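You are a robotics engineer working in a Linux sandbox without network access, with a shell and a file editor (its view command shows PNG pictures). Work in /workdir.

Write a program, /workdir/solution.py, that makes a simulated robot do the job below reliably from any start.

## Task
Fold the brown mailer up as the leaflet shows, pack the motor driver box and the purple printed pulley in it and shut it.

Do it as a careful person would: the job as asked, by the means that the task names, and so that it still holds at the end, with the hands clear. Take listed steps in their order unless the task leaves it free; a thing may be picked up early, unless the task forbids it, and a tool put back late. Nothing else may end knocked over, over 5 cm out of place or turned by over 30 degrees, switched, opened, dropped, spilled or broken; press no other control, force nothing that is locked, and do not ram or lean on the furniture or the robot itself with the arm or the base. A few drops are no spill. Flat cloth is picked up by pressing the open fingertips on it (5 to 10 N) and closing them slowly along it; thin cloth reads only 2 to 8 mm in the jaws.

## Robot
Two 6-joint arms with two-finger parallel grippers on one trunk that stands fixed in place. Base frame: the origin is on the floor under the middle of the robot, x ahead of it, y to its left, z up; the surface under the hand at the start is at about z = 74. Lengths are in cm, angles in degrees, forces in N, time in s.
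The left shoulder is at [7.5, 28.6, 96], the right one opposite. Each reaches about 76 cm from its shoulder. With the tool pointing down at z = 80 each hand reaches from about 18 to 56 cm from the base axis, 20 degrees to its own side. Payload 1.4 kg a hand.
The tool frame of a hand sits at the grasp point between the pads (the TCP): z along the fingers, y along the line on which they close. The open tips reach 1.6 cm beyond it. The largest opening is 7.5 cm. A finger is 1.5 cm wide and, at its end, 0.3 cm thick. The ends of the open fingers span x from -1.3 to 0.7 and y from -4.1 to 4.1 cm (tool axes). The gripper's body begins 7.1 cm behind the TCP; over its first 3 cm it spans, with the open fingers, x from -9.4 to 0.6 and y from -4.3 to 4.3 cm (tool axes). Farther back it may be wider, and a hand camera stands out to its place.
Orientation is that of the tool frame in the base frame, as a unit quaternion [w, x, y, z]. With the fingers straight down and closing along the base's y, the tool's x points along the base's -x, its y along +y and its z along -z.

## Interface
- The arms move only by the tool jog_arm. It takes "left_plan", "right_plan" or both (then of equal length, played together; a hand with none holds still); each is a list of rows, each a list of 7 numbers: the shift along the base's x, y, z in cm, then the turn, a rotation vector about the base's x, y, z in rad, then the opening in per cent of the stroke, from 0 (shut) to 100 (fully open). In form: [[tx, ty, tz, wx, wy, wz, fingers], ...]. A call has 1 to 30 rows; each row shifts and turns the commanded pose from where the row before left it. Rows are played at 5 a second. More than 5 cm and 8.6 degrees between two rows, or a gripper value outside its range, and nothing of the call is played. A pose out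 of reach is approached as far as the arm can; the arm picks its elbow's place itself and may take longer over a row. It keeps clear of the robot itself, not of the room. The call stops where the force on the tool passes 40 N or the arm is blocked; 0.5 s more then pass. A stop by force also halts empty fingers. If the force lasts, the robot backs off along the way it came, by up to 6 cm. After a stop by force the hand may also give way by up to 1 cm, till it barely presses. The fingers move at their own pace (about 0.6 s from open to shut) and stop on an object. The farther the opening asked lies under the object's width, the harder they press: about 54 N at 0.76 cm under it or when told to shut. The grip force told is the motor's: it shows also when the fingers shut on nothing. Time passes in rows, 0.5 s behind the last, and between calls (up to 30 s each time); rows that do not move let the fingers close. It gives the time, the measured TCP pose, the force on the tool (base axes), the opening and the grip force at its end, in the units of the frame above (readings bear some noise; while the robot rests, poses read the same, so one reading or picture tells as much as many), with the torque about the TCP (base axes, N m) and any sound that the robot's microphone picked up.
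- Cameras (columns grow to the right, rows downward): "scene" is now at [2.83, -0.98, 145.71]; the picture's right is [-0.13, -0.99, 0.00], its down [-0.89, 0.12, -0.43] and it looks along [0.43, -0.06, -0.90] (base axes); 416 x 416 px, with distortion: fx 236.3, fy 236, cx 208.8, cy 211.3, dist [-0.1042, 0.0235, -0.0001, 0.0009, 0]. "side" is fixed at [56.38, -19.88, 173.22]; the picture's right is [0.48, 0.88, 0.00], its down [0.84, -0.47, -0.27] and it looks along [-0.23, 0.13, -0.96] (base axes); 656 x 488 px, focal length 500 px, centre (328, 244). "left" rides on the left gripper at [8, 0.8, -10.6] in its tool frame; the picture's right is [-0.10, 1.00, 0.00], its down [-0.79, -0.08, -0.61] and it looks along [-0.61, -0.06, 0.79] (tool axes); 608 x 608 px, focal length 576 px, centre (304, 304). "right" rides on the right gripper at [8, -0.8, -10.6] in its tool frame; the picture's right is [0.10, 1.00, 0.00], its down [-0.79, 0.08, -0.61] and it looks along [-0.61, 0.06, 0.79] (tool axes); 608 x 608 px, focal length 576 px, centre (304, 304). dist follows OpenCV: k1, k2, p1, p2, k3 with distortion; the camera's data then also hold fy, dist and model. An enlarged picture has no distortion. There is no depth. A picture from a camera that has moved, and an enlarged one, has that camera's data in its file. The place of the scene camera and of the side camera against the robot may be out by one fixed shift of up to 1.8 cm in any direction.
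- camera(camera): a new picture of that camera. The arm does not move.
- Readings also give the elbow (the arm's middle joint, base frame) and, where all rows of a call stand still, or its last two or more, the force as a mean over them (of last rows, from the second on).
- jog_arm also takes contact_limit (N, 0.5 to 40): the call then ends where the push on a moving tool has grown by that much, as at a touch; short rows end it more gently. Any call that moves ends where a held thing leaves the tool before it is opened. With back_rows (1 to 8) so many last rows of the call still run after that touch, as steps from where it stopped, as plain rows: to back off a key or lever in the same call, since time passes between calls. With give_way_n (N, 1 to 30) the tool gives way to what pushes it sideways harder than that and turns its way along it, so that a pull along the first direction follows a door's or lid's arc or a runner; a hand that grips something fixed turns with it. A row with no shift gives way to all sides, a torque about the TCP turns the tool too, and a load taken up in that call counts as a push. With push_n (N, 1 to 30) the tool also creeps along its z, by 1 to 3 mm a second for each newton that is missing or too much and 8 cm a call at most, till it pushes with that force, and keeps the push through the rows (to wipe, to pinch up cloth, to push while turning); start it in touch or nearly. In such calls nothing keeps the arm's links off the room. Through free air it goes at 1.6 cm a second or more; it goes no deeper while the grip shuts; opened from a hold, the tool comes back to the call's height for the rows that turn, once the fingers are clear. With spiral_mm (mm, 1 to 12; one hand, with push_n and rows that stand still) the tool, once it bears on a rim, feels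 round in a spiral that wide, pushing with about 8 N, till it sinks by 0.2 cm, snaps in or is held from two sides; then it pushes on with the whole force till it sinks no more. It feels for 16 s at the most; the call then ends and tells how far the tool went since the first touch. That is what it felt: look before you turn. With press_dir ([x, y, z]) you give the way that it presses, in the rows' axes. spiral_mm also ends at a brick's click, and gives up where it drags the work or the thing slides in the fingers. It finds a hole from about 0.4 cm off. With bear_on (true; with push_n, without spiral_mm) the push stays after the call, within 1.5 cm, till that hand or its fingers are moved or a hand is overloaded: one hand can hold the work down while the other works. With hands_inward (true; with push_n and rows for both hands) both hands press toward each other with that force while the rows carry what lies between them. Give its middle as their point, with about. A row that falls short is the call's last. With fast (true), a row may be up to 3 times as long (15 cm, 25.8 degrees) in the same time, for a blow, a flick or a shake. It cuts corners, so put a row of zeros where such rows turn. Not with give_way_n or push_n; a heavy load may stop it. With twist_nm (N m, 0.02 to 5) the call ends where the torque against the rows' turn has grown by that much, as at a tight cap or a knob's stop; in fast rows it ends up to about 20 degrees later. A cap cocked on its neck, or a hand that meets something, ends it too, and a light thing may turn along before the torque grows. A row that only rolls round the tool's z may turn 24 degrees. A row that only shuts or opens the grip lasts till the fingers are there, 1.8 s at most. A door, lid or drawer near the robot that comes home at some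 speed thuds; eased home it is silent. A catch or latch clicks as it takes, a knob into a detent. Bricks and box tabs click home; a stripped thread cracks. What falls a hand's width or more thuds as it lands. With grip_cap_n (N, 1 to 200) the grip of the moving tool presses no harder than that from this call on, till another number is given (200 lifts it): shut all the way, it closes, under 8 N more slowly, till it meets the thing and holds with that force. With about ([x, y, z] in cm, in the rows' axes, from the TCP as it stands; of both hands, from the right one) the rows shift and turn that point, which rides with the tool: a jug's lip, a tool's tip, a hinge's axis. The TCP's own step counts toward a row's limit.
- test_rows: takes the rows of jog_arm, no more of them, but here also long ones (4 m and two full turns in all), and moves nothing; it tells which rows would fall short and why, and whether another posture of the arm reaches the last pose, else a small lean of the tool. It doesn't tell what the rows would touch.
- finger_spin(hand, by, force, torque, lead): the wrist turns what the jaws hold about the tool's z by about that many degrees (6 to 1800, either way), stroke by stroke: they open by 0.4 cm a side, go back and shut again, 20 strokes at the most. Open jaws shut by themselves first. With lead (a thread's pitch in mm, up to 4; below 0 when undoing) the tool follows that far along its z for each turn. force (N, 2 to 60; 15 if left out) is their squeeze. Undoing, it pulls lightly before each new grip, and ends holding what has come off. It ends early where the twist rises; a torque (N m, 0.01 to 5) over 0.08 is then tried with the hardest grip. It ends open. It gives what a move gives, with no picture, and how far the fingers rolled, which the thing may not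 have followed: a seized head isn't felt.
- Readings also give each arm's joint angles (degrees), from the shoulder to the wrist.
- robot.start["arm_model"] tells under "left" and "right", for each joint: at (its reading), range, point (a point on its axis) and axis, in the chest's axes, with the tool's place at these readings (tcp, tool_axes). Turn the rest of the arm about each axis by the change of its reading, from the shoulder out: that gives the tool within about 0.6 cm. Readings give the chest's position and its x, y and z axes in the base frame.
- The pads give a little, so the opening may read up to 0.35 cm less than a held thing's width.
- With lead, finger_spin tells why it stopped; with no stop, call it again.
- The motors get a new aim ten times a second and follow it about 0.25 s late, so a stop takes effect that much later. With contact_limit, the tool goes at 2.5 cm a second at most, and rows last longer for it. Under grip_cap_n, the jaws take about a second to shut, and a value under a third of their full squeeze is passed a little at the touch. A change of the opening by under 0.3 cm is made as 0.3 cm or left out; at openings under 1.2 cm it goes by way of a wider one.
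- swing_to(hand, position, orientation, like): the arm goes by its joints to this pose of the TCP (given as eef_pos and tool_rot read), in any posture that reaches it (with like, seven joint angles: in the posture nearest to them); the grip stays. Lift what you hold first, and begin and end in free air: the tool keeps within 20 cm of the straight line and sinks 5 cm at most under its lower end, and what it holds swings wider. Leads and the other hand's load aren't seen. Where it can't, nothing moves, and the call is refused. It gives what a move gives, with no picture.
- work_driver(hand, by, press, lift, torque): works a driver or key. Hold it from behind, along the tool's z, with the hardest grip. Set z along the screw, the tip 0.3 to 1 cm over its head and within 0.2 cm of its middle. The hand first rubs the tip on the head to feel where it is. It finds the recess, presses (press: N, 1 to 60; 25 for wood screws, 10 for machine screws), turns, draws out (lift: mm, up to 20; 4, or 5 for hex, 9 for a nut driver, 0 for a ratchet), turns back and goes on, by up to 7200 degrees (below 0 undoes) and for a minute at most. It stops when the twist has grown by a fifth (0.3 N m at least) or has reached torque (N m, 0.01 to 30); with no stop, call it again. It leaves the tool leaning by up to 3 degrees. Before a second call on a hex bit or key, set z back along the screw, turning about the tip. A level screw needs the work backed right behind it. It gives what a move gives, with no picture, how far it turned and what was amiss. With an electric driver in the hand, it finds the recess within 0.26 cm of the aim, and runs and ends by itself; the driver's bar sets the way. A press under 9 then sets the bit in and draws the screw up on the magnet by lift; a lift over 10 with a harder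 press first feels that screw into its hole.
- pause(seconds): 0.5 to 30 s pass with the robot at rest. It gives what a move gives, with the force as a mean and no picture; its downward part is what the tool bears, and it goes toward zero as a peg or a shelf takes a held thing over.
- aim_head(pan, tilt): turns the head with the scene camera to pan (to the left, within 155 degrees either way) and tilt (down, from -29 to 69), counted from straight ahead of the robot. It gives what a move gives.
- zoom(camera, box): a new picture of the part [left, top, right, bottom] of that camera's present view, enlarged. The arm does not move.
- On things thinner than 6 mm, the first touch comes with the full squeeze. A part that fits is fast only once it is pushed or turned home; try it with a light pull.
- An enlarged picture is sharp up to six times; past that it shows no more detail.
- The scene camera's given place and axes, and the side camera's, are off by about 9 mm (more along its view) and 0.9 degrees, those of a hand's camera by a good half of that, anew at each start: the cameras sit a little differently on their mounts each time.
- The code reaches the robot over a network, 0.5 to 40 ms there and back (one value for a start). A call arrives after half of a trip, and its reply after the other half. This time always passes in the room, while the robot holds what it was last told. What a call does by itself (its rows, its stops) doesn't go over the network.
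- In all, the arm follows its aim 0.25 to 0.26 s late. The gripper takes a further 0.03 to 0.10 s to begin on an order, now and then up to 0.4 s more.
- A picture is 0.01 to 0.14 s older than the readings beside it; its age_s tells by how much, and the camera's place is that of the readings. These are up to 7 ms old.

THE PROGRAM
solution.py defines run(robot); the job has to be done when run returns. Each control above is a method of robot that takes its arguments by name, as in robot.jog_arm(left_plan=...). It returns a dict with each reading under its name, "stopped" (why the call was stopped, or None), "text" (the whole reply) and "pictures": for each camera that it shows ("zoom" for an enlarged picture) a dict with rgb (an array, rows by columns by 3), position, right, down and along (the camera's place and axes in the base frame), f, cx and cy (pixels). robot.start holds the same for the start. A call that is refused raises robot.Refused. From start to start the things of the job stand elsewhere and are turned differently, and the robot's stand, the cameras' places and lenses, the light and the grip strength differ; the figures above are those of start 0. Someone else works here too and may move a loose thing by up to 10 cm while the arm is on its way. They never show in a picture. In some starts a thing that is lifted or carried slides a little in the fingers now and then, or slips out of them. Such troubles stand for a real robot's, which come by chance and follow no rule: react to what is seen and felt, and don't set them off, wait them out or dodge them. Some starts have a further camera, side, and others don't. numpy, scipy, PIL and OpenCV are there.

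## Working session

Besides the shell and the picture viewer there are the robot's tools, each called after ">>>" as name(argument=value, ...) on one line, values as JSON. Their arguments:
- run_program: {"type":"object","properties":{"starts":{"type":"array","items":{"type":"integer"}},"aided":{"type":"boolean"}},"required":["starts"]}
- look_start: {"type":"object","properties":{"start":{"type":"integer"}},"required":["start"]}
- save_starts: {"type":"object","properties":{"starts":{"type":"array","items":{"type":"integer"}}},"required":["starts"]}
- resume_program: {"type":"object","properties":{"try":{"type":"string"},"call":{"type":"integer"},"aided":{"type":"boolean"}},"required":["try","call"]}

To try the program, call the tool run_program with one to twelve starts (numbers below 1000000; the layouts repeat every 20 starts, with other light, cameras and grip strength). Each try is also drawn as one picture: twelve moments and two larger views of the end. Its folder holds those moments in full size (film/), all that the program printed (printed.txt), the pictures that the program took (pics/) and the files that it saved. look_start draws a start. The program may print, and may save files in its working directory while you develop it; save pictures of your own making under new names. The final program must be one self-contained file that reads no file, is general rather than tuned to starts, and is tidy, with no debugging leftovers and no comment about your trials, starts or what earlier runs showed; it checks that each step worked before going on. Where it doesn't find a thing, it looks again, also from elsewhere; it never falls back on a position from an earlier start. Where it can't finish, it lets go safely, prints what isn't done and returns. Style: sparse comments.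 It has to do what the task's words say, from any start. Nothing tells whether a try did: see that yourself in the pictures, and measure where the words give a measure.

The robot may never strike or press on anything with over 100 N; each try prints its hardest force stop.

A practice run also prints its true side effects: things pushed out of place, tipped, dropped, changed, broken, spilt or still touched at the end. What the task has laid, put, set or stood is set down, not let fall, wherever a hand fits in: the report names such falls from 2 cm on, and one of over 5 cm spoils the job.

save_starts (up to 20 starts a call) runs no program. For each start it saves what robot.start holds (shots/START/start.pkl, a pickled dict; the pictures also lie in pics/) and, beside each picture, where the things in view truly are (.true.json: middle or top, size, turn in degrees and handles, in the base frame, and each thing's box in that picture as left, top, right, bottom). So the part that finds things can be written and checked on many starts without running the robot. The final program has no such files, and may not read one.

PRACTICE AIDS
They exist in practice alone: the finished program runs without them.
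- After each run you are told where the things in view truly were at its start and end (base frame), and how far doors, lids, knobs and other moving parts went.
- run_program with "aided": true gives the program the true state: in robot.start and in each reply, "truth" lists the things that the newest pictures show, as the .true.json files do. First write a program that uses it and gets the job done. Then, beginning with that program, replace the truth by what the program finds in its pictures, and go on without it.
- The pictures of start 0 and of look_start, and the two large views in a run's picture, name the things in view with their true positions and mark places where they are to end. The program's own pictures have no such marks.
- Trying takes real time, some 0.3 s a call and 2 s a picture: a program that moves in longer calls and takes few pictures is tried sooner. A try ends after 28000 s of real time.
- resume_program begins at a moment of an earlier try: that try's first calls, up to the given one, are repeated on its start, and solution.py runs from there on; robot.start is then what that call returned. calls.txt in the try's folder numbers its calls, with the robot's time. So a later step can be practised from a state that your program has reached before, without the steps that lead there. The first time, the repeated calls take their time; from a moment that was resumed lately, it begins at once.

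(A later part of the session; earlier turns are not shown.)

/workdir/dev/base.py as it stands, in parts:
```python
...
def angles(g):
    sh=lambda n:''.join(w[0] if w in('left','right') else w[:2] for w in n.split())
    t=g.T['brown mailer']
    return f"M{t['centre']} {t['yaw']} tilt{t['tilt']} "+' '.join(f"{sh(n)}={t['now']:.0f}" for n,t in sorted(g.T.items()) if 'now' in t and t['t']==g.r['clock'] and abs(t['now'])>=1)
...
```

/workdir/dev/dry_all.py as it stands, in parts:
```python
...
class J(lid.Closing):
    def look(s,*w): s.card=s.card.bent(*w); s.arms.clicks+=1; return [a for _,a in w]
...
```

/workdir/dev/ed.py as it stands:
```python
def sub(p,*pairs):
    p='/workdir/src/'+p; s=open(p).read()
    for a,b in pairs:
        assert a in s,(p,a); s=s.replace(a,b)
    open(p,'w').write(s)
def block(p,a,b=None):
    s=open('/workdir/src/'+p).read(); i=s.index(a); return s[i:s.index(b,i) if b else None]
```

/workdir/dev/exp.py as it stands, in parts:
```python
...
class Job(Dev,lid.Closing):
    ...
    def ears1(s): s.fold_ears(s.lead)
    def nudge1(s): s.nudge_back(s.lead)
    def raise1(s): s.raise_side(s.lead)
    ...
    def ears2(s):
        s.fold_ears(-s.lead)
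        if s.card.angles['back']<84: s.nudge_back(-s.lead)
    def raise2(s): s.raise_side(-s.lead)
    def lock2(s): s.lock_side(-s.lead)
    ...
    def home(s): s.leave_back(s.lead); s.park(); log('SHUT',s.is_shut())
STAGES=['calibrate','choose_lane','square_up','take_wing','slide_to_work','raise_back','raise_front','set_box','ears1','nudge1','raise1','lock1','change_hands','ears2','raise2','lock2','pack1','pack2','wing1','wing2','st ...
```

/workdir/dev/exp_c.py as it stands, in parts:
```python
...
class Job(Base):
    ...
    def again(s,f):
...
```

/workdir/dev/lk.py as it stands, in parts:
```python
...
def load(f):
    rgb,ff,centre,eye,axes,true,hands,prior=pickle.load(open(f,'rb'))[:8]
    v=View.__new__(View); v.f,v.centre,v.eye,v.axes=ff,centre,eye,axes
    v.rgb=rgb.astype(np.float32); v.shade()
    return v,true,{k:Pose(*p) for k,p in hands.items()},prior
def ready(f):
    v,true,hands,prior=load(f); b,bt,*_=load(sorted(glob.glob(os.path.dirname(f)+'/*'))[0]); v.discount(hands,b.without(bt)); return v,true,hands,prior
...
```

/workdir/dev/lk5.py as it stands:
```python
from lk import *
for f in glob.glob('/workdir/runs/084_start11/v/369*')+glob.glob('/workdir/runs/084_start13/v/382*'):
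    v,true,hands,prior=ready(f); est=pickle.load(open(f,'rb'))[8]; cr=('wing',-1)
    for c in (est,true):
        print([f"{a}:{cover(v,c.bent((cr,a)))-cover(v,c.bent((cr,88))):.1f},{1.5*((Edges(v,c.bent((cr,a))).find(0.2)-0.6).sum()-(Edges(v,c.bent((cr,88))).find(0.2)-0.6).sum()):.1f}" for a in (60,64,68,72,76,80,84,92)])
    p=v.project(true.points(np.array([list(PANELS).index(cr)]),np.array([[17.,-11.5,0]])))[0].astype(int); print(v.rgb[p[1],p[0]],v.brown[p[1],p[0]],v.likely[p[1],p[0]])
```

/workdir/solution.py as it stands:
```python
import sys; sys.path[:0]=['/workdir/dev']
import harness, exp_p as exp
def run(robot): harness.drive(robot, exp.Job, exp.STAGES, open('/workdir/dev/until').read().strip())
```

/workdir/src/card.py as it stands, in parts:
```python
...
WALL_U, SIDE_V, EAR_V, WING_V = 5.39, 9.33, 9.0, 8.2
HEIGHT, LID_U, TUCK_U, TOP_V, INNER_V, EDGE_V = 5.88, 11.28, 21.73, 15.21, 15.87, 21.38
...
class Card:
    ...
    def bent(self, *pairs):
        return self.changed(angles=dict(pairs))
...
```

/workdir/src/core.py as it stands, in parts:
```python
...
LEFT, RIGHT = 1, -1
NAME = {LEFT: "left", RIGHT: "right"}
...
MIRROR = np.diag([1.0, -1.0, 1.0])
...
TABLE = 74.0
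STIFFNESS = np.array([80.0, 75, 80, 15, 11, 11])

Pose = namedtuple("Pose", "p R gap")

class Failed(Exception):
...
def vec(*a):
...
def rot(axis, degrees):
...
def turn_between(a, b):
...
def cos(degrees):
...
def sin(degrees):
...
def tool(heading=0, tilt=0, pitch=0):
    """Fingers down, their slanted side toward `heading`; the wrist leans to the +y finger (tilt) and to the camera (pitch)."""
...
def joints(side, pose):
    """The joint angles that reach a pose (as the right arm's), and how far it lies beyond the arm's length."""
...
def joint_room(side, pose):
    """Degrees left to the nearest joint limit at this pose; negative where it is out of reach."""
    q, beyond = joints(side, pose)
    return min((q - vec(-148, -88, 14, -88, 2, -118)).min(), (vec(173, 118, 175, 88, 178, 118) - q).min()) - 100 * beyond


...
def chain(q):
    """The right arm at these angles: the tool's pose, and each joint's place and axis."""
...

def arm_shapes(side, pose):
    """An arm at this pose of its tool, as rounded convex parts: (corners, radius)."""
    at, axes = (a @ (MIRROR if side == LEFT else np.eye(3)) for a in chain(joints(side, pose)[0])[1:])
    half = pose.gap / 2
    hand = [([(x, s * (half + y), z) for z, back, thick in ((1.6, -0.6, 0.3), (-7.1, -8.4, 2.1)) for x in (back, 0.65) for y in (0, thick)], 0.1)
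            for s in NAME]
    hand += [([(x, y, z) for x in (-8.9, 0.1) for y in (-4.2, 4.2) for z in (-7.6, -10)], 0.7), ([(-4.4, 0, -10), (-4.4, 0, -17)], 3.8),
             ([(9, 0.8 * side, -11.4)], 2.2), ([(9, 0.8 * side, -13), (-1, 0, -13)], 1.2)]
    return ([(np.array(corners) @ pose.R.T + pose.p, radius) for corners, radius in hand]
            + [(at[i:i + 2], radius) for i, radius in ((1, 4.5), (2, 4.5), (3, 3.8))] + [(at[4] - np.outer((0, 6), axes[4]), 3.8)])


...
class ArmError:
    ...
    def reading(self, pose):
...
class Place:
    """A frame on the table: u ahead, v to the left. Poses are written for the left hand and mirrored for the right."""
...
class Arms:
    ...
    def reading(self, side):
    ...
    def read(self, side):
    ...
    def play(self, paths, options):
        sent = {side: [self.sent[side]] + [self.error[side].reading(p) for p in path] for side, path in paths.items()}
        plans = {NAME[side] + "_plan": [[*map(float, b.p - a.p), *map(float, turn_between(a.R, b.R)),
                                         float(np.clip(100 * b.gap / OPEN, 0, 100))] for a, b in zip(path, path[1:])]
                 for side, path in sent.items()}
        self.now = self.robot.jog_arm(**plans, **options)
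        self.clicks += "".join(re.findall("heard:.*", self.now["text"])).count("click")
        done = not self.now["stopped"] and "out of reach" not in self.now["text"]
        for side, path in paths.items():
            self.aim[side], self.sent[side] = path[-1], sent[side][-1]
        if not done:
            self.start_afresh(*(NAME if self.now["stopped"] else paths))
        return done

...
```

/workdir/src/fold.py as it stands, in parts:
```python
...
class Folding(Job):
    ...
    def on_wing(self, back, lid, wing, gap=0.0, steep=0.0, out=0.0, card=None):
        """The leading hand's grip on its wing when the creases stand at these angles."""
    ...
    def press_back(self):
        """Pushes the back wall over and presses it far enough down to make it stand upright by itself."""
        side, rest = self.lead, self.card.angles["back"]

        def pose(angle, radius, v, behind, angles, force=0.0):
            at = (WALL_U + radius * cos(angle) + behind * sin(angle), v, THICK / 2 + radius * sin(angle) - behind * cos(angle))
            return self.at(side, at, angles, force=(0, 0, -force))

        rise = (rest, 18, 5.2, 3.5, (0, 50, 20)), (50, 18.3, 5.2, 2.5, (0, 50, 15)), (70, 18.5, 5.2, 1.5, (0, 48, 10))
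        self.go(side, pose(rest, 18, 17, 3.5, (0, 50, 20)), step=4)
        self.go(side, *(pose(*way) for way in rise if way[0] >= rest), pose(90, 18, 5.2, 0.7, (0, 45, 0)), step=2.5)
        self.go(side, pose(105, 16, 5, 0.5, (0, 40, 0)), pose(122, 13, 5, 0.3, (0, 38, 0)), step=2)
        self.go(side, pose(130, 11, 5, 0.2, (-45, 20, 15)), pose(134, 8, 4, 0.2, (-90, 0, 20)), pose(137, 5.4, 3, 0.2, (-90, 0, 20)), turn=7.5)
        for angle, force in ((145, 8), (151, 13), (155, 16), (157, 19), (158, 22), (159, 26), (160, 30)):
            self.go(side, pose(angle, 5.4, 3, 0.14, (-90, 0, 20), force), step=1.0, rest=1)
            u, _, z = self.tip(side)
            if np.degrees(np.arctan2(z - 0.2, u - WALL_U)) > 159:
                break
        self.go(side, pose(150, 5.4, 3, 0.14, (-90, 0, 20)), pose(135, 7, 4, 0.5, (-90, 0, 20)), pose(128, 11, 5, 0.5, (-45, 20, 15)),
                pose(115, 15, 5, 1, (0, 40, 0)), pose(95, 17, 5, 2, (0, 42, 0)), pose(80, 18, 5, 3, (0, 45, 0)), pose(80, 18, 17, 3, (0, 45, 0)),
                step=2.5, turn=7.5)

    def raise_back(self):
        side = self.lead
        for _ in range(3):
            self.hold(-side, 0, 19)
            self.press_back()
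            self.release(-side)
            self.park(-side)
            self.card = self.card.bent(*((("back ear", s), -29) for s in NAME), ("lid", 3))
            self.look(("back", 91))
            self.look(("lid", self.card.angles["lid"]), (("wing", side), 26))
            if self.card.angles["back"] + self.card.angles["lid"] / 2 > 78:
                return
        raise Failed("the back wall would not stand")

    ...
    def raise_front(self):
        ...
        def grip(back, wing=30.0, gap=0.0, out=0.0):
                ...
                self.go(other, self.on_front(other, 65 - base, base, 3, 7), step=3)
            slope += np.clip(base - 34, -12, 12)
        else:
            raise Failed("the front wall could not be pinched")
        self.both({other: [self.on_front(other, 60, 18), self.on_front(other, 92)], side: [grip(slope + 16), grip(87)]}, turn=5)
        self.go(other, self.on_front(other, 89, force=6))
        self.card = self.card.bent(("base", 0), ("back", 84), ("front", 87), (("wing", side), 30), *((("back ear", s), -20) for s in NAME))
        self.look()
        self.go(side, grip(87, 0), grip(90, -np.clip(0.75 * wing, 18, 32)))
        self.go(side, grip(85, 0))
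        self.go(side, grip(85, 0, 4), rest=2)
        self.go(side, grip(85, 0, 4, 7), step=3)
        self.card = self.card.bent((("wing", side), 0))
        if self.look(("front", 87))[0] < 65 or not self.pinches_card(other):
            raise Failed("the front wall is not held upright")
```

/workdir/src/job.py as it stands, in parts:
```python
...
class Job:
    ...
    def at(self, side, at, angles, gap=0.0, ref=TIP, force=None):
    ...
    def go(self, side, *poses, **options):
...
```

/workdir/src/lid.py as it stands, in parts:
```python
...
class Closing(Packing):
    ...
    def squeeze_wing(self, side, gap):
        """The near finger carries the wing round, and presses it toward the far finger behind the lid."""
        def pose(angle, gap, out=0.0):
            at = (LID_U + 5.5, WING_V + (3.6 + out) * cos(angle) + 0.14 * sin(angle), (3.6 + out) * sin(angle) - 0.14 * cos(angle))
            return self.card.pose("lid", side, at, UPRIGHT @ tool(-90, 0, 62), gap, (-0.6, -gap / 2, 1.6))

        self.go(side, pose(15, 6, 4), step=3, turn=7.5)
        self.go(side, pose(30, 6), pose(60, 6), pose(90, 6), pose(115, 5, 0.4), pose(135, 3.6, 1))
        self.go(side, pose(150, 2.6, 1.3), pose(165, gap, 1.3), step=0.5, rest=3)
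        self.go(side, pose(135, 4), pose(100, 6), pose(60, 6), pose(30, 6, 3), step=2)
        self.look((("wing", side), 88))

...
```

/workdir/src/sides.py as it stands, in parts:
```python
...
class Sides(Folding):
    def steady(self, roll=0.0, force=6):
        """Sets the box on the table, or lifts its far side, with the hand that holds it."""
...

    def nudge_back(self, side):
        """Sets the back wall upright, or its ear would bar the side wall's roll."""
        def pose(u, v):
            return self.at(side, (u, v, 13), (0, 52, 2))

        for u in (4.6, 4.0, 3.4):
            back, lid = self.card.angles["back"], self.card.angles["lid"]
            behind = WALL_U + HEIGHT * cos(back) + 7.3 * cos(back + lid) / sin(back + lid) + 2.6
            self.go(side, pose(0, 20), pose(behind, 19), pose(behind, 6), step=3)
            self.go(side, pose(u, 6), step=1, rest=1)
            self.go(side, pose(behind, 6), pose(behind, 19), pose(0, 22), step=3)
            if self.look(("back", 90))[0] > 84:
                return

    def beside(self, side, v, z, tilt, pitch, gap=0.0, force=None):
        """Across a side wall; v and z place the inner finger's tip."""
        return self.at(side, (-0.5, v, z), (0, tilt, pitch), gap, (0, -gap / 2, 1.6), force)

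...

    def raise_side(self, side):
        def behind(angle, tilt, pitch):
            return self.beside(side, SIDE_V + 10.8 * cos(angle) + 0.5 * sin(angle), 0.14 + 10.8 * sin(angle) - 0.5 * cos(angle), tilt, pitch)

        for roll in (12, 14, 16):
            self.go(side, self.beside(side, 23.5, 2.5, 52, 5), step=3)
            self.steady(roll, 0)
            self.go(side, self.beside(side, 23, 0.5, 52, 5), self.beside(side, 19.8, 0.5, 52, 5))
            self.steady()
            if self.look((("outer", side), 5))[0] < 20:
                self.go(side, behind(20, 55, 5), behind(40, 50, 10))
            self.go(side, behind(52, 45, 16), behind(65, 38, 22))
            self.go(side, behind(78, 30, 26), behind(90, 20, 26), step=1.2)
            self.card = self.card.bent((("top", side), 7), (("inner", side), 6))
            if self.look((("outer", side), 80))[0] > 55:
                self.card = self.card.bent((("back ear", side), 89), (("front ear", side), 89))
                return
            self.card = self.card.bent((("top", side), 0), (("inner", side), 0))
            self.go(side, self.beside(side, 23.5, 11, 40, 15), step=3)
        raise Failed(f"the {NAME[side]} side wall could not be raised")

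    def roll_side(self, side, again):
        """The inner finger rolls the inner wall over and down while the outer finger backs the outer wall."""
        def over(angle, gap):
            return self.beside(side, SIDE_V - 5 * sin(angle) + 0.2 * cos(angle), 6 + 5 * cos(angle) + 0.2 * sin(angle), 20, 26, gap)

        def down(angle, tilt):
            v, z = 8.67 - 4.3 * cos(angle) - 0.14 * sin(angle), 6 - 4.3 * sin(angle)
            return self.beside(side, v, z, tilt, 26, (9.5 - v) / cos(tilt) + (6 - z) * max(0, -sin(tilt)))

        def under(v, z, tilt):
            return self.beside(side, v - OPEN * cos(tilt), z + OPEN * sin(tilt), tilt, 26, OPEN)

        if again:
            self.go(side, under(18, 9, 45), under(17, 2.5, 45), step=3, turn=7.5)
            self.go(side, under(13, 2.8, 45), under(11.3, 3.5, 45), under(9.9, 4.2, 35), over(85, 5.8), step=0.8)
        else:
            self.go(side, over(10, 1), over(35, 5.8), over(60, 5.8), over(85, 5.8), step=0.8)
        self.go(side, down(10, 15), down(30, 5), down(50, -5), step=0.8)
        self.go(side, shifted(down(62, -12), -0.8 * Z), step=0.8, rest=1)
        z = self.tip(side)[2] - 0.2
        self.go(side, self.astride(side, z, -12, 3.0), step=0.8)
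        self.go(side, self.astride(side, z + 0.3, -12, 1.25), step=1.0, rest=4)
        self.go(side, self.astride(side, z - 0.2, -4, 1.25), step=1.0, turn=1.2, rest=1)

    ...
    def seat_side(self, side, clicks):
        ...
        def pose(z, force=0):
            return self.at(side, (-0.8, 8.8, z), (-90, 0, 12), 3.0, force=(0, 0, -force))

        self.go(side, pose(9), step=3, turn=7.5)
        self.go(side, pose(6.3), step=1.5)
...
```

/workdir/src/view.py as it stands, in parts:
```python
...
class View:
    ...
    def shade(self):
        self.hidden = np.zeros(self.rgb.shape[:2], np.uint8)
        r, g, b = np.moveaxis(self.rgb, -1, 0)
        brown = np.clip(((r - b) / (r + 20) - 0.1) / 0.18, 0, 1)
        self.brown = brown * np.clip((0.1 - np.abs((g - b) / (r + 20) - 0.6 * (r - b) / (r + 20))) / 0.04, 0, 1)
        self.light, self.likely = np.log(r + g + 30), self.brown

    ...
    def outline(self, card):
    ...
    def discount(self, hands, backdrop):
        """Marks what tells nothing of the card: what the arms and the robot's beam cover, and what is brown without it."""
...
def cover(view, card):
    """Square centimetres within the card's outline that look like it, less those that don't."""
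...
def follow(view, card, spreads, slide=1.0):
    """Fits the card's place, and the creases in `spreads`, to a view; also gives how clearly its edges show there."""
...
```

```bash
cd /workdir/dev; cat > lk6.py <<'E'
from lk import *
seen=set()
for d in sorted(glob.glob('/workdir/runs/08[345]_*')):
    fs=sorted(glob.glob(d+'/v/*'))[::4]; I=[];O=[]
    for f in fs:
        v,true,hands,prior=load(f); v.discount(hands,None); m=v.outline(true).astype(np.uint8)
        i=(cv2.erode(m,np.ones((7,7)))>0)&(v.hidden==0); o=(cv2.dilate(m,np.ones((9,9)))==0)&(cv2.dilate(m,np.ones((41,41)))>0)&(v.hidden==0)
        I.append(v.rgb[i][::7]); O.append(v.rgb[o][::7])
    I=np.concatenate(I);O=np.concatenate(O); w=np.median(O,0); I=I[I[:,1]>I[:,2]+3]
    out=[]
    for gain in (1,w.mean()/w):
        r,g,b=(I*gain).T; s=(r-b)/(r+20); t=(g-b)/(r+20)-0.6*s
        r,g,b=(O*gain).T; so=(r-b)/(r+20)
        out.append('s%.2f,%.2f t%.2f,%.2f,%.2f table%.2f,%.2f'%(*np.percentile(s,(3,50)),*np.percentile(t,(3,50,97)),*np.percentile(so,(50,90))))
    print(d.split('start')[1],w.round(),*out,sep=' | ')
E
python3 lk6.py
```

```text
1 | [130. 134. 136.] | s0.29,0.33 t-0.03,-0.01,-0.00 table-0.05,-0.03 | s0.32,0.35 t-0.05,-0.03,-0.01 table-0.01,0.01
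12 | [139. 139. 141.] | s0.32,0.35 t-0.05,-0.03,-0.02 table-0.02,0.01 | s0.32,0.36 t-0.05,-0.03,-0.01 table-0.00,0.02
18 | [118. 115. 112.] | s0.34,0.37 t-0.04,-0.01,-0.00 table0.02,0.20 | s0.31,0.34 t-0.03,-0.01,0.01 table-0.03,0.16
2 | [147. 143. 131.] | s0.35,0.41 t-0.05,-0.01,0.00 table0.09,0.12 | s0.29,0.35 t-0.05,-0.02,-0.00 table-0.00,0.03
3 | [149. 139. 132.] | s0.36,0.41 t-0.06,-0.03,-0.02 table0.07,0.26 | s0.29,0.34 t-0.04,-0.01,0.01 table-0.03,0.17
4 | [150. 140. 133.] | s0.36,0.41 t-0.05,-0.03,-0.02 table0.08,0.28 | s0.29,0.34 t-0.03,-0.01,0.01 table-0.02,0.21
11 | [145. 135. 128.] | s0.37,0.41 t-0.07,-0.04,-0.02 table0.10,0.14 | s0.31,0.35 t-0.05,-0.01,0.00 table-0.00,0.04
13 | [119. 118. 116.] | s0.33,0.37 t-0.05,-0.02,-0.01 table0.02,0.06 | s0.32,0.35 t-0.04,-0.02,-0.01 table0.00,0.04
5 | [141. 141. 139.] | s0.33,0.35 t-0.03,-0.01,0.00 table0.01,0.05 | s0.32,0.34 t-0.03,-0.01,-0.00 table-0.00,0.03
6 | [183. 180. 168.] | s0.34,0.38 t-0.01,0.00,0.01 table0.07,0.11 | s0.29,0.33 t-0.02,-0.01,0.01 table-0.00,0.04
7 | [102. 105. 105.] | s0.31,0.35 t-0.04,-0.01,-0.00 table-0.02,0.04 | s0.33,0.36 t-0.05,-0.03,-0.02 table0.00,0.06
9 | [124. 126. 120.] | s0.31,0.38 t-0.03,-0.00,0.01 table0.03,0.06 | s0.30,0.36 t-0.04,-0.02,-0.01 table-0.00,0.03
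0 | [175. 173. 162.] | s0.34,0.37 t-0.04,0.00,0.02 table0.06,0.10 | s0.30,0.33 t-0.04,-0.00,0.01 table-0.01,0.04
10 | [152. 143. 131.] | s0.35,0.40 t-0.05,-0.02,-0.00 table0.08,0.28 | s0.27,0.32 t-0.04,-0.01,0.01 table-0.04,0.18
15 | [134. 135. 136.] | s0.31,0.35 t-0.05,-0.02,-0.01 table-0.01,0.03 | s0.32,0.36 t-0.05,-0.02,-0.01 table0.00,0.04
16 | [180. 176. 165.] | s0.35,0.39 t-0.04,-0.01,-0.00 table0.07,0.10 | s0.30,0.35 t-0.04,-0.02,-0.01 table-0.00,0.03
17 | [132. 134. 129.] | s0.34,0.37 t-0.03,-0.00,0.01 table0.02,0.08 | s0.33,0.36 t-0.04,-0.02,-0.01 table0.00,0.06
19 | [127. 125. 119.] | s0.34,0.39 t-0.05,-0.02,-0.00 table0.05,0.07 | s0.30,0.36 t-0.05,-0.02,-0.01 table-0.00,0.02
8 | [133. 129. 123.] | s0.33,0.39 t-0.04,-0.02,0.00 table0.05,0.09 | s0.28,0.35 t-0.04,-0.01,0.01 table-0.02,0.03
```

```bash
cd /workdir/dev; cat ed.py bench.py; python3 - <<'E'
from ed import *
sub('/workdir/src/view.py',("np.clip((0.1 - np.abs((g - b) / (r + 20) - 0.6 * (r - b) / (r + 20))) / 0.04, 0, 1)","np.clip((0.11 - np.abs((g - b - 0.6 * (r - b)) / (r + 20) + 0.025)) / 0.04, 0, 1)"))
E
python3 lk5.py | head -3; sed -n '/CK tuck/,$p' ../runs/084_start11/log.txt | grep -iE 'look|press_|error|FAIL' | sed -E 's/ r[-0-9,]+ F.*//' | cut -c1-150 | head -14; python3 lk.py 3 440 '084_start11/v/*is_shut*'
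```

```text
def sub(p,*pairs):
    p='/workdir/src/'+p; s=open(p).read()
    for a,b in pairs:
        assert a in s,(p,a); s=s.replace(a,b)
    open(p,'w').write(s)
def block(p,a,b=None):
    s=open('/workdir/src/'+p).read(); i=s.index(a); return s[i:s.index(b,i) if b else None]
from exp import *
import exp,itertools
class Job(exp.Job):
    def trial(s,side,name,edge,out,angles,push,speed,height=1.0,gap=7.0):
        ref=(0.6*np.sign(angles[2]),np.sign(angles[1])*gap/2,1.6); out=vec(*out,0); edge=vec(*edge,0); a=s.arms
        def P(d,z,f=0,fz=0): return s.at(side,edge+d*out+z*Z,angles,gap,ref,-f*out-fz*Z)
        if joint_room(side,P(0,0,push))<3: return
        ang=lambda:sum(true_angles()[n,side] for n in name)
        a.move({side:[P(1.5,1.5)]},step=2)
        a.move({side:[P(1.3,0,0,3),P(0,0,push,3)]},step=.7); t0=s.tip(side,ref)
        a.move({side:[P(0,height+.9,push)]},step=speed); t1=s.tip(side,ref); top=ang()
        a.move({side:[P(1.3,height)]},step=.7); rest=ang()
        log('T',name[0],*angles,push,speed,'top',round(top),'rest',round(rest,1),(t0-edge),(t1-t0))
        a.move({side:[P(1,height+1.5),P(-1.5,height+1.5),P(-1.5,.3,0,4),P(-1.5,1.5)]},step=1.5)
    def bench(s):
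        s.look(); side=max(NAME,key=lambda k:joint_room(k,s.at(k,(17.7,13,0),(0,10,0))))
        s.hold(-side,16.5,-1,22); s.look()
        for o,push,speed in itertools.product([(0,15,0),(0,7,0),(8,12,12)],(5,9,13),(.3,1.2)):
            s.trial(side,['wing'],(17.7,13.1),(0,1),o,push,speed)
            if speed>1: s.look()
        s.release(-side); s.park()
STAGES=['calibrate','bench']
['60:-2.1,-7.5', '64:-0.5,1.0', '68:0.4,-0.1', '72:-0.4,-7.3', '76:-1.5,-7.6', '80:-1.3,-5.3', '84:-0.7,-4.0', '92:0.5,-7.2']
['60:-2.0,-14.1', '64:-1.0,-2.2', '68:0.5,2.0', '72:-0.1,0.3', '76:-1.3,-4.3', '80:-1.0,-5.3', '84:-0.6,-0.9', '92:0.6,-3.4']
[46. 28. 15.] 0.37878808 0.37878808
405 press_143: M33.4,-1.0,0 | l 1.1,-0.6,10.7 e3.7,-2.7,5.6
406 press_144: M33.0,-1.0,-3 tuck=66 | l -0.4,-0.9,9.3 e3.3,-2.2,3.2
407 press_145: tuck=75 | l -0.4,-1.1,8.9 e4.6,-3.6,5.4
408 press_146: M29.9,0.0,-4 lid=16 tuck=44 | l 0.1,-0.8,11.8 e0.3,0.3,-0.3
409 press_147: M29.7,0.5,-2 lid=13 | l 0.1,19.1,12.8 e-0.0,0.2,-0.1
410 LOOK is_shut d2.0 y0 q0.62 lid47/13 tuck88/44 Rwing88/76 Rtop80/95 Rinner99/85
420 press_143: M30.3,-0.1,2 Rwing=72 tuck=75 | l 1.3,-1.0,10.8 e3.4,-3.1,5.6
421 press_144: M30.1,0.0,-1 lid=24 tuck=72 | l -0.2,-1.1,9.4 e3.3,-2.4,3.2
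422 press_145: tuck=76 | l -0.3,-1.2,9.0 e4.6,-3.7,5.3
423 press_146: M27.3,1.1,-6 lid=16 tuck=45 | l 0.1,-0.8,11.8 e0.3,0.3,-0.2
424 press_147: M27.1,1.6,-4 lid=13 | l -0.1,19.1,12.9 e-0.1,0.2,-0.1
425 LOOK is_shut d1.6 y0 q0.67 lid45/13 tuck88/45 Rwing88/71 Rtop80/95 Rinner99/85
FAIL close22 shut154 fold_tuck133 Failed('an arm was stopped: out of reach')
433 error: 
(416, 416, 3)Traceback (most recent call last):
  File "<stdin>", line 2, in <module>
  File "/workdir/dev/ed.py", line 2, in sub
    p='/workdir/src/'+p; s=open(p).read()
                           ~~~~^^^
FileNotFoundError: [Errno 2] No such file or directory: '/workdir/src//workdir/src/view.py'
```

View /workdir/v/a.png

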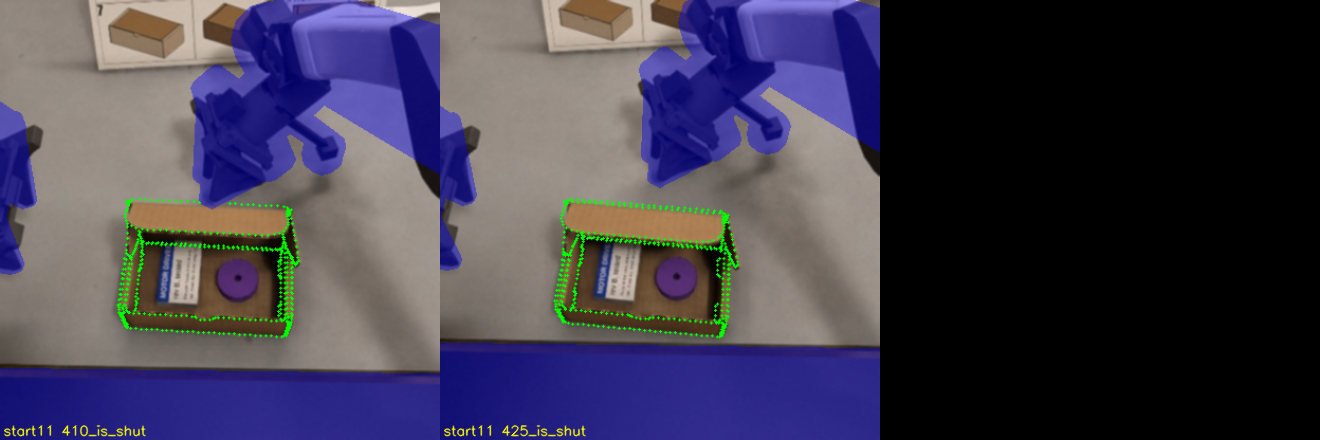

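```bash
cd /workdir/dev; python3 - <<'E'
from ed import *
sub('view.py',("np.clip((0.1 - np.abs((g - b) / (r + 20) - 0.6 * (r - b) / (r + 20))) / 0.04, 0, 1)","np.clip((0.11 - np.abs((g - b - 0.6 * (r - b)) / (r + 20) + 0.025)) / 0.04, 0, 1)"))
sub('core.py',("STIFFNESS = np.array([80.0, 75, 80, 15, 11, 11])\n","STIFFNESS = np.array([80.0, 75, 80, 15, 11, 11])\nLOWEST, HIGHEST = np.array([(-148, -88, 14, -88, 2, -118), (173, 118, 175, 88, 178, 118)])\n"),
("min((q - vec(-148, -88, 14, -88, 2, -118)).min(), (vec(173, 118, 175, 88, 178, 118) - q).min())","min((q - LOWEST).min(), (HIGHEST - q).min())"),
("def arm_shapes(",'''def eased(side, pose):
    """The pose, turned about the fingertips as far as the wrist's limits ask."""
    for _ in range(8):
        q = joints(side, pose)[0]
        excess = np.clip(np.clip(q, LOWEST, HIGHEST) - q, -10, 10)[3:]
        if np.abs(excess).max() < 0.1:
            break
        turn = rot(excess @ chain(q)[2][3:] @ (-MIRROR if side == LEFT else np.eye(3)), 0.6)
        pose = Pose(pose.p + 1.6 * (pose.R - turn @ pose.R)[:, 2], turn @ pose.R, pose.gap)
    return pose


def arm_shapes('''),
("[self.error[side].reading(p) for p in path]","[eased(side, self.error[side].reading(p)) for p in path]"))

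sub('fold.py',(block('fold.py',"        rise = (rest, 18","        self.go(side, pose(130, 11"),
'''        def behind(angle, v=3.5, clear=None):
            clear = clear or np.interp(angle, (30, 90), (3.5, 0.7))
            return pose(angle, 18, v, clear, (0, np.interp(angle, (50, 90), (50, 45)), np.interp(angle, (30, 90), (20, 0))))

        self.go(side, behind(rest, 17, 3.5), step=4)
        self.go(side, behind(rest, clear=3.5), *(behind(angle) for angle in (50, 70, 88) if angle > rest), step=2.5)
        self.go(side, pose(96, 12.5, 4, 0.5, (0, 42, 0)), pose(110, 11, 4.5, 0.4, (0, 40, 0)), pose(124, 10.5, 5, 0.3, (0, 38, 0)), step=2)
'''),("pose(130, 11, 5, 0.2, (-45, 20, 15)), pose(134, 8,","pose(130, 10, 5, 0.2, (-45, 20, 15)), pose(134, 8,"),
("force=(0, 0, -force))\n\n        def behind","force=(-0.35 * force, 0, -force))\n\n        def behind"),
('''if self.card.angles["back"] + self.card.angles["lid"] / 2 > 78:
                return
        raise Failed("the back wall would not stand")''','''if self.card.angles["back"] > 86:
                return
        if self.card.angles["back"] < 80:
            raise Failed("the back wall would not stand")'''),
('''        self.go(side, grip(87, 0), grip(90, -np.clip(0.75 * wing, 18, 32)))
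''','''        if lid > 5:
            self.go(side, self.on_wing(100, -12 - lid, 0, 0, 45), step=1.0, rest=1)
            lid = 2
        self.go(side, grip(87, 0), grip(90, -np.clip(0.75 * wing, 18, 32)))
'''),
('''self.card = self.card.bent((("wing", side), 0))''','''self.card = self.card.bent((("wing", side), 0), ("lid", lid))'''))

sub('sides.py',(block('sides.py',"    def raise_side","    def roll_side"),
'''    def behind_side(self, side, angle):
        """The fingertip under the side wall's far end when that stands at this angle."""
        tilt, pitch = (np.interp(angle, (20, 40, 52, 65, 78, 90), way) for way in ((55, 50, 45, 38, 30, 20), (5, 10, 16, 22, 26, 26)))
        return self.beside(side, SIDE_V + 10.8 * cos(angle) + 0.5 * sin(angle), 0.14 + 10.8 * sin(angle) - 0.5 * cos(angle), tilt, pitch)

    def push_side_up(self, side, *angles):
        self.go(side, *(self.behind_side(side, angle) for angle in (*angles, 52, 65)))
        self.go(side, self.behind_side(side, 78), self.behind_side(side, 90), step=1.2)
        self.card = self.card.bent((("top", side), 7), (("inner", side), 6))
        return self.look((("outer", side), 80))[0] > 55

    def raise_side(self, side):
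        """The holding hand tips the box, so that the other's fingertip gets under the flat side wall."""
        for roll in (12, 14, 16):
            self.go(side, self.beside(side, 23.5, 2.5, 52, 5), step=3)
            self.steady(roll, 0)
            self.go(side, self.beside(side, 23, 0.5, 52, 5), self.beside(side, 19.8, 0.5, 52, 5))
            self.steady()
            if self.push_side_up(side, *((20, 40) if self.look((("outer", side), 5))[0] < 20 else ())):
                self.card = self.card.bent((("back ear", side), 89), (("front ear", side), 89))
                return
            self.card = self.card.bent((("top", side), 0), (("inner", side), 0))
            self.go(side, self.beside(side, 23.5, 11, 40, 15), step=3)
        raise Failed(f"the {NAME[side]} side wall could not be raised")

    def right_back(self, side):
        """Lets the side wall sink, sets the back wall upright, or its ear would bar the roll, and raises the side again."""
        def pose(u, v):
            return self.at(side, (u, v, 13), (0, 52, 2))

        for u in (4.6, 4.0, 3.4):
            back, lid = self.card.angles["back"], self.card.angles["lid"]
            behind = WALL_U + HEIGHT * cos(back) + 7.3 * cos(back + lid) / sin(back + lid) + 2.6
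            self.go(side, *(self.behind_side(side, angle) for angle in (65, 40, 30)), self.beside(side, 22, 9, 52, 5), step=2)
            self.go(side, pose(0, 21), pose(behind, 19), pose(behind, 6), step=3)
            self.go(side, pose(u, 6), step=1, rest=1)
            self.go(side, pose(behind, 6), pose(behind, 19), pose(0, 23), self.beside(side, 22.5, 5, 55, 5), self.behind_side(side, 25), step=3)
            self.card = self.card.bent(("back", 89))
            if self.push_side_up(side, 40) and self.card.angles["back"] > 85:
                return

'''),(block('sides.py',"    def nudge_back","    def beside"),""))
sub('lid.py',('''        self.go(side, pose(135, 4), pose(100, 6), pose(60, 6), pose(30, 6, 3), step=2)
''','''        self.go(side, pose(150, 3, 1.3), rest=2)
        self.go(side, pose(135, 4.5, 0.8), pose(115, 6, 0.3), step=0.6, rest=2)
        self.go(side, pose(85, 6), step=0.7)
        self.go(side, pose(60, 6), pose(30, 6, 3), step=2)
'''))
s=open('exp.py').read()
s=s.replace("def nudge1(s): s.nudge_back(s.lead)","def nudge1(s): s.right_back(s.lead)").replace("        if s.card.angles['back']<84: s.nudge_back(-s.lead)\n","").replace("'nudge1','raise1'","'raise1','nudge1'")
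open('exp.py','w').write(s)
E
python3 lk5.py | head -3; sed -i 's/exp_p as exp/exp/' ../solution.py; echo lock1 > until
cat > lk7.py <<'E'
from lk import *
import time
for f in sorted(glob.glob('/workdir/runs/084_start11/v/*is_shut*')+glob.glob('/workdir/runs/085_start1[56]/v/*is_shut*')+glob.glob('/workdir/runs/085_start8/v/*crease_tuck*')):
    v,true,hands,prior=ready(f); t=time.time()
    fits=[follow(v,prior.bent(("lid",l),("tuck",k)),{"lid":6,"tuck":8},2.5) for l,k in((90,88),(60,70),(36,60),(12,45))]
    print(f[-22:],round(true.angles['lid']),[f"{c.angles['lid']:.0f},{c.angles['tuck']:.0f} d{np.linalg.norm(c.place.origin-true.place.origin):.1f} q{q:.2f} c{cover(v,c):.0f}" for c,q in fits],round(time.time()-t,1))
E
python3 lk7.py; python3 - <<'E'
import sys; sys.path[:0]=['/workdir/src']
from core import *
for side in NAME:
  for x in (20,24,28):
    p=Place(x,0,0).pose(side,(0,5,20),tool(0,0,-12)); e=eased(side,p); print(joints(side,p)[0].round(),joints(side,e)[0].round(1),np.degrees(turn_between(p.R,e.R)).round(1))
E
```

```text
['60:4.7,-2.6', '64:6.5,6.7', '68:7.6,13.5', '72:6.9,11.3', '76:5.2,-3.3', '80:3.5,-3.5', '84:1.7,-1.7', '92:-1.3,-0.4']
['60:4.1,-6.4', '64:5.4,11.7', '68:7.0,14.5', '72:6.7,13.4', '76:4.9,1.0', '80:3.3,-1.8', '84:1.5,-2.3', '92:-1.1,-0.5']
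[46. 28. 15.] 1.0 1.0
rt11/v/410_is_shut.pkl 13 ['88,78 d0.8 q0.55 c147', '77,58 d2.5 q0.57 c163', '40,60 d2.0 q0.61 c134', '15,44 d0.2 q0.88 c181'] 0.4
rt11/v/425_is_shut.pkl 13 ['89,66 d1.5 q0.59 c170', '61,65 d1.5 q0.62 c148', '26,54 d0.7 q0.69 c163', '22,42 d0.2 q0.90 c179'] 0.4
rt15/v/389_is_shut.pkl 91 ['88,87 d0.3 q0.93 c218', '59,70 d0.3 q0.87 c218', '43,62 d0.3 q0.87 c217', '26,54 d0.3 q0.89 c218'] 0.4
rt15/v/394_is_shut.pkl 91 ['91,86 d0.2 q0.91 c226', '61,69 d0.2 q0.85 c226', '32,60 d0.2 q0.81 c226', '29,52 d0.2 q0.89 c226'] 0.4
rt16/v/414_is_shut.pkl 92 ['88,87 d0.2 q0.92 c225', '59,70 d0.2 q0.86 c225', '43,61 d0.1 q0.85 c224', '25,43 d0.1 q0.86 c226'] 0.4
rt16/v/419_is_shut.pkl 91 ['91,85 d0.1 q0.89 c234', '60,69 d0.1 q0.84 c233', '32,53 d0.1 q0.74 c233', '27,54 d0.1 q0.88 c234'] 0.4
/v/377_crease_tuck.pkl 1 ['88,88 d0.2 q0.76 c120', '60,72 d0.3 q0.70 c119', '36,59 d0.3 q0.75 c119', '-1,40 d0.1 q0.87 c169'] 0.4
[49. 16. 95. 77. 81. 48.] [48.5 16.2 94.6 77.2 81.  47.9] [0. 0. 0.]
[44. 23. 86. 80. 82. 43.] [43.8 22.6 86.1 80.1 81.7 43.1] [0. 0. 0.]
[40. 30. 76. 84. 82. 39.] [39.7 29.8 75.5 84.  82.4 39.1] [0. 0. 0.]
[49. 16. 95. 77. 81. 48.] [48.5 16.2 94.6 77.2 81.  47.9] [0. 0. 0.]
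[44. 23. 86. 80. 82. 43.] [43.8 22.6 86.1 80.1 81.7 43.1] [0. 0. 0.]
[40. 30. 76. 84. 82. 39.] [39.7 29.8 75.5 84.  82.4 39.1] [0. 0. 0.]
```

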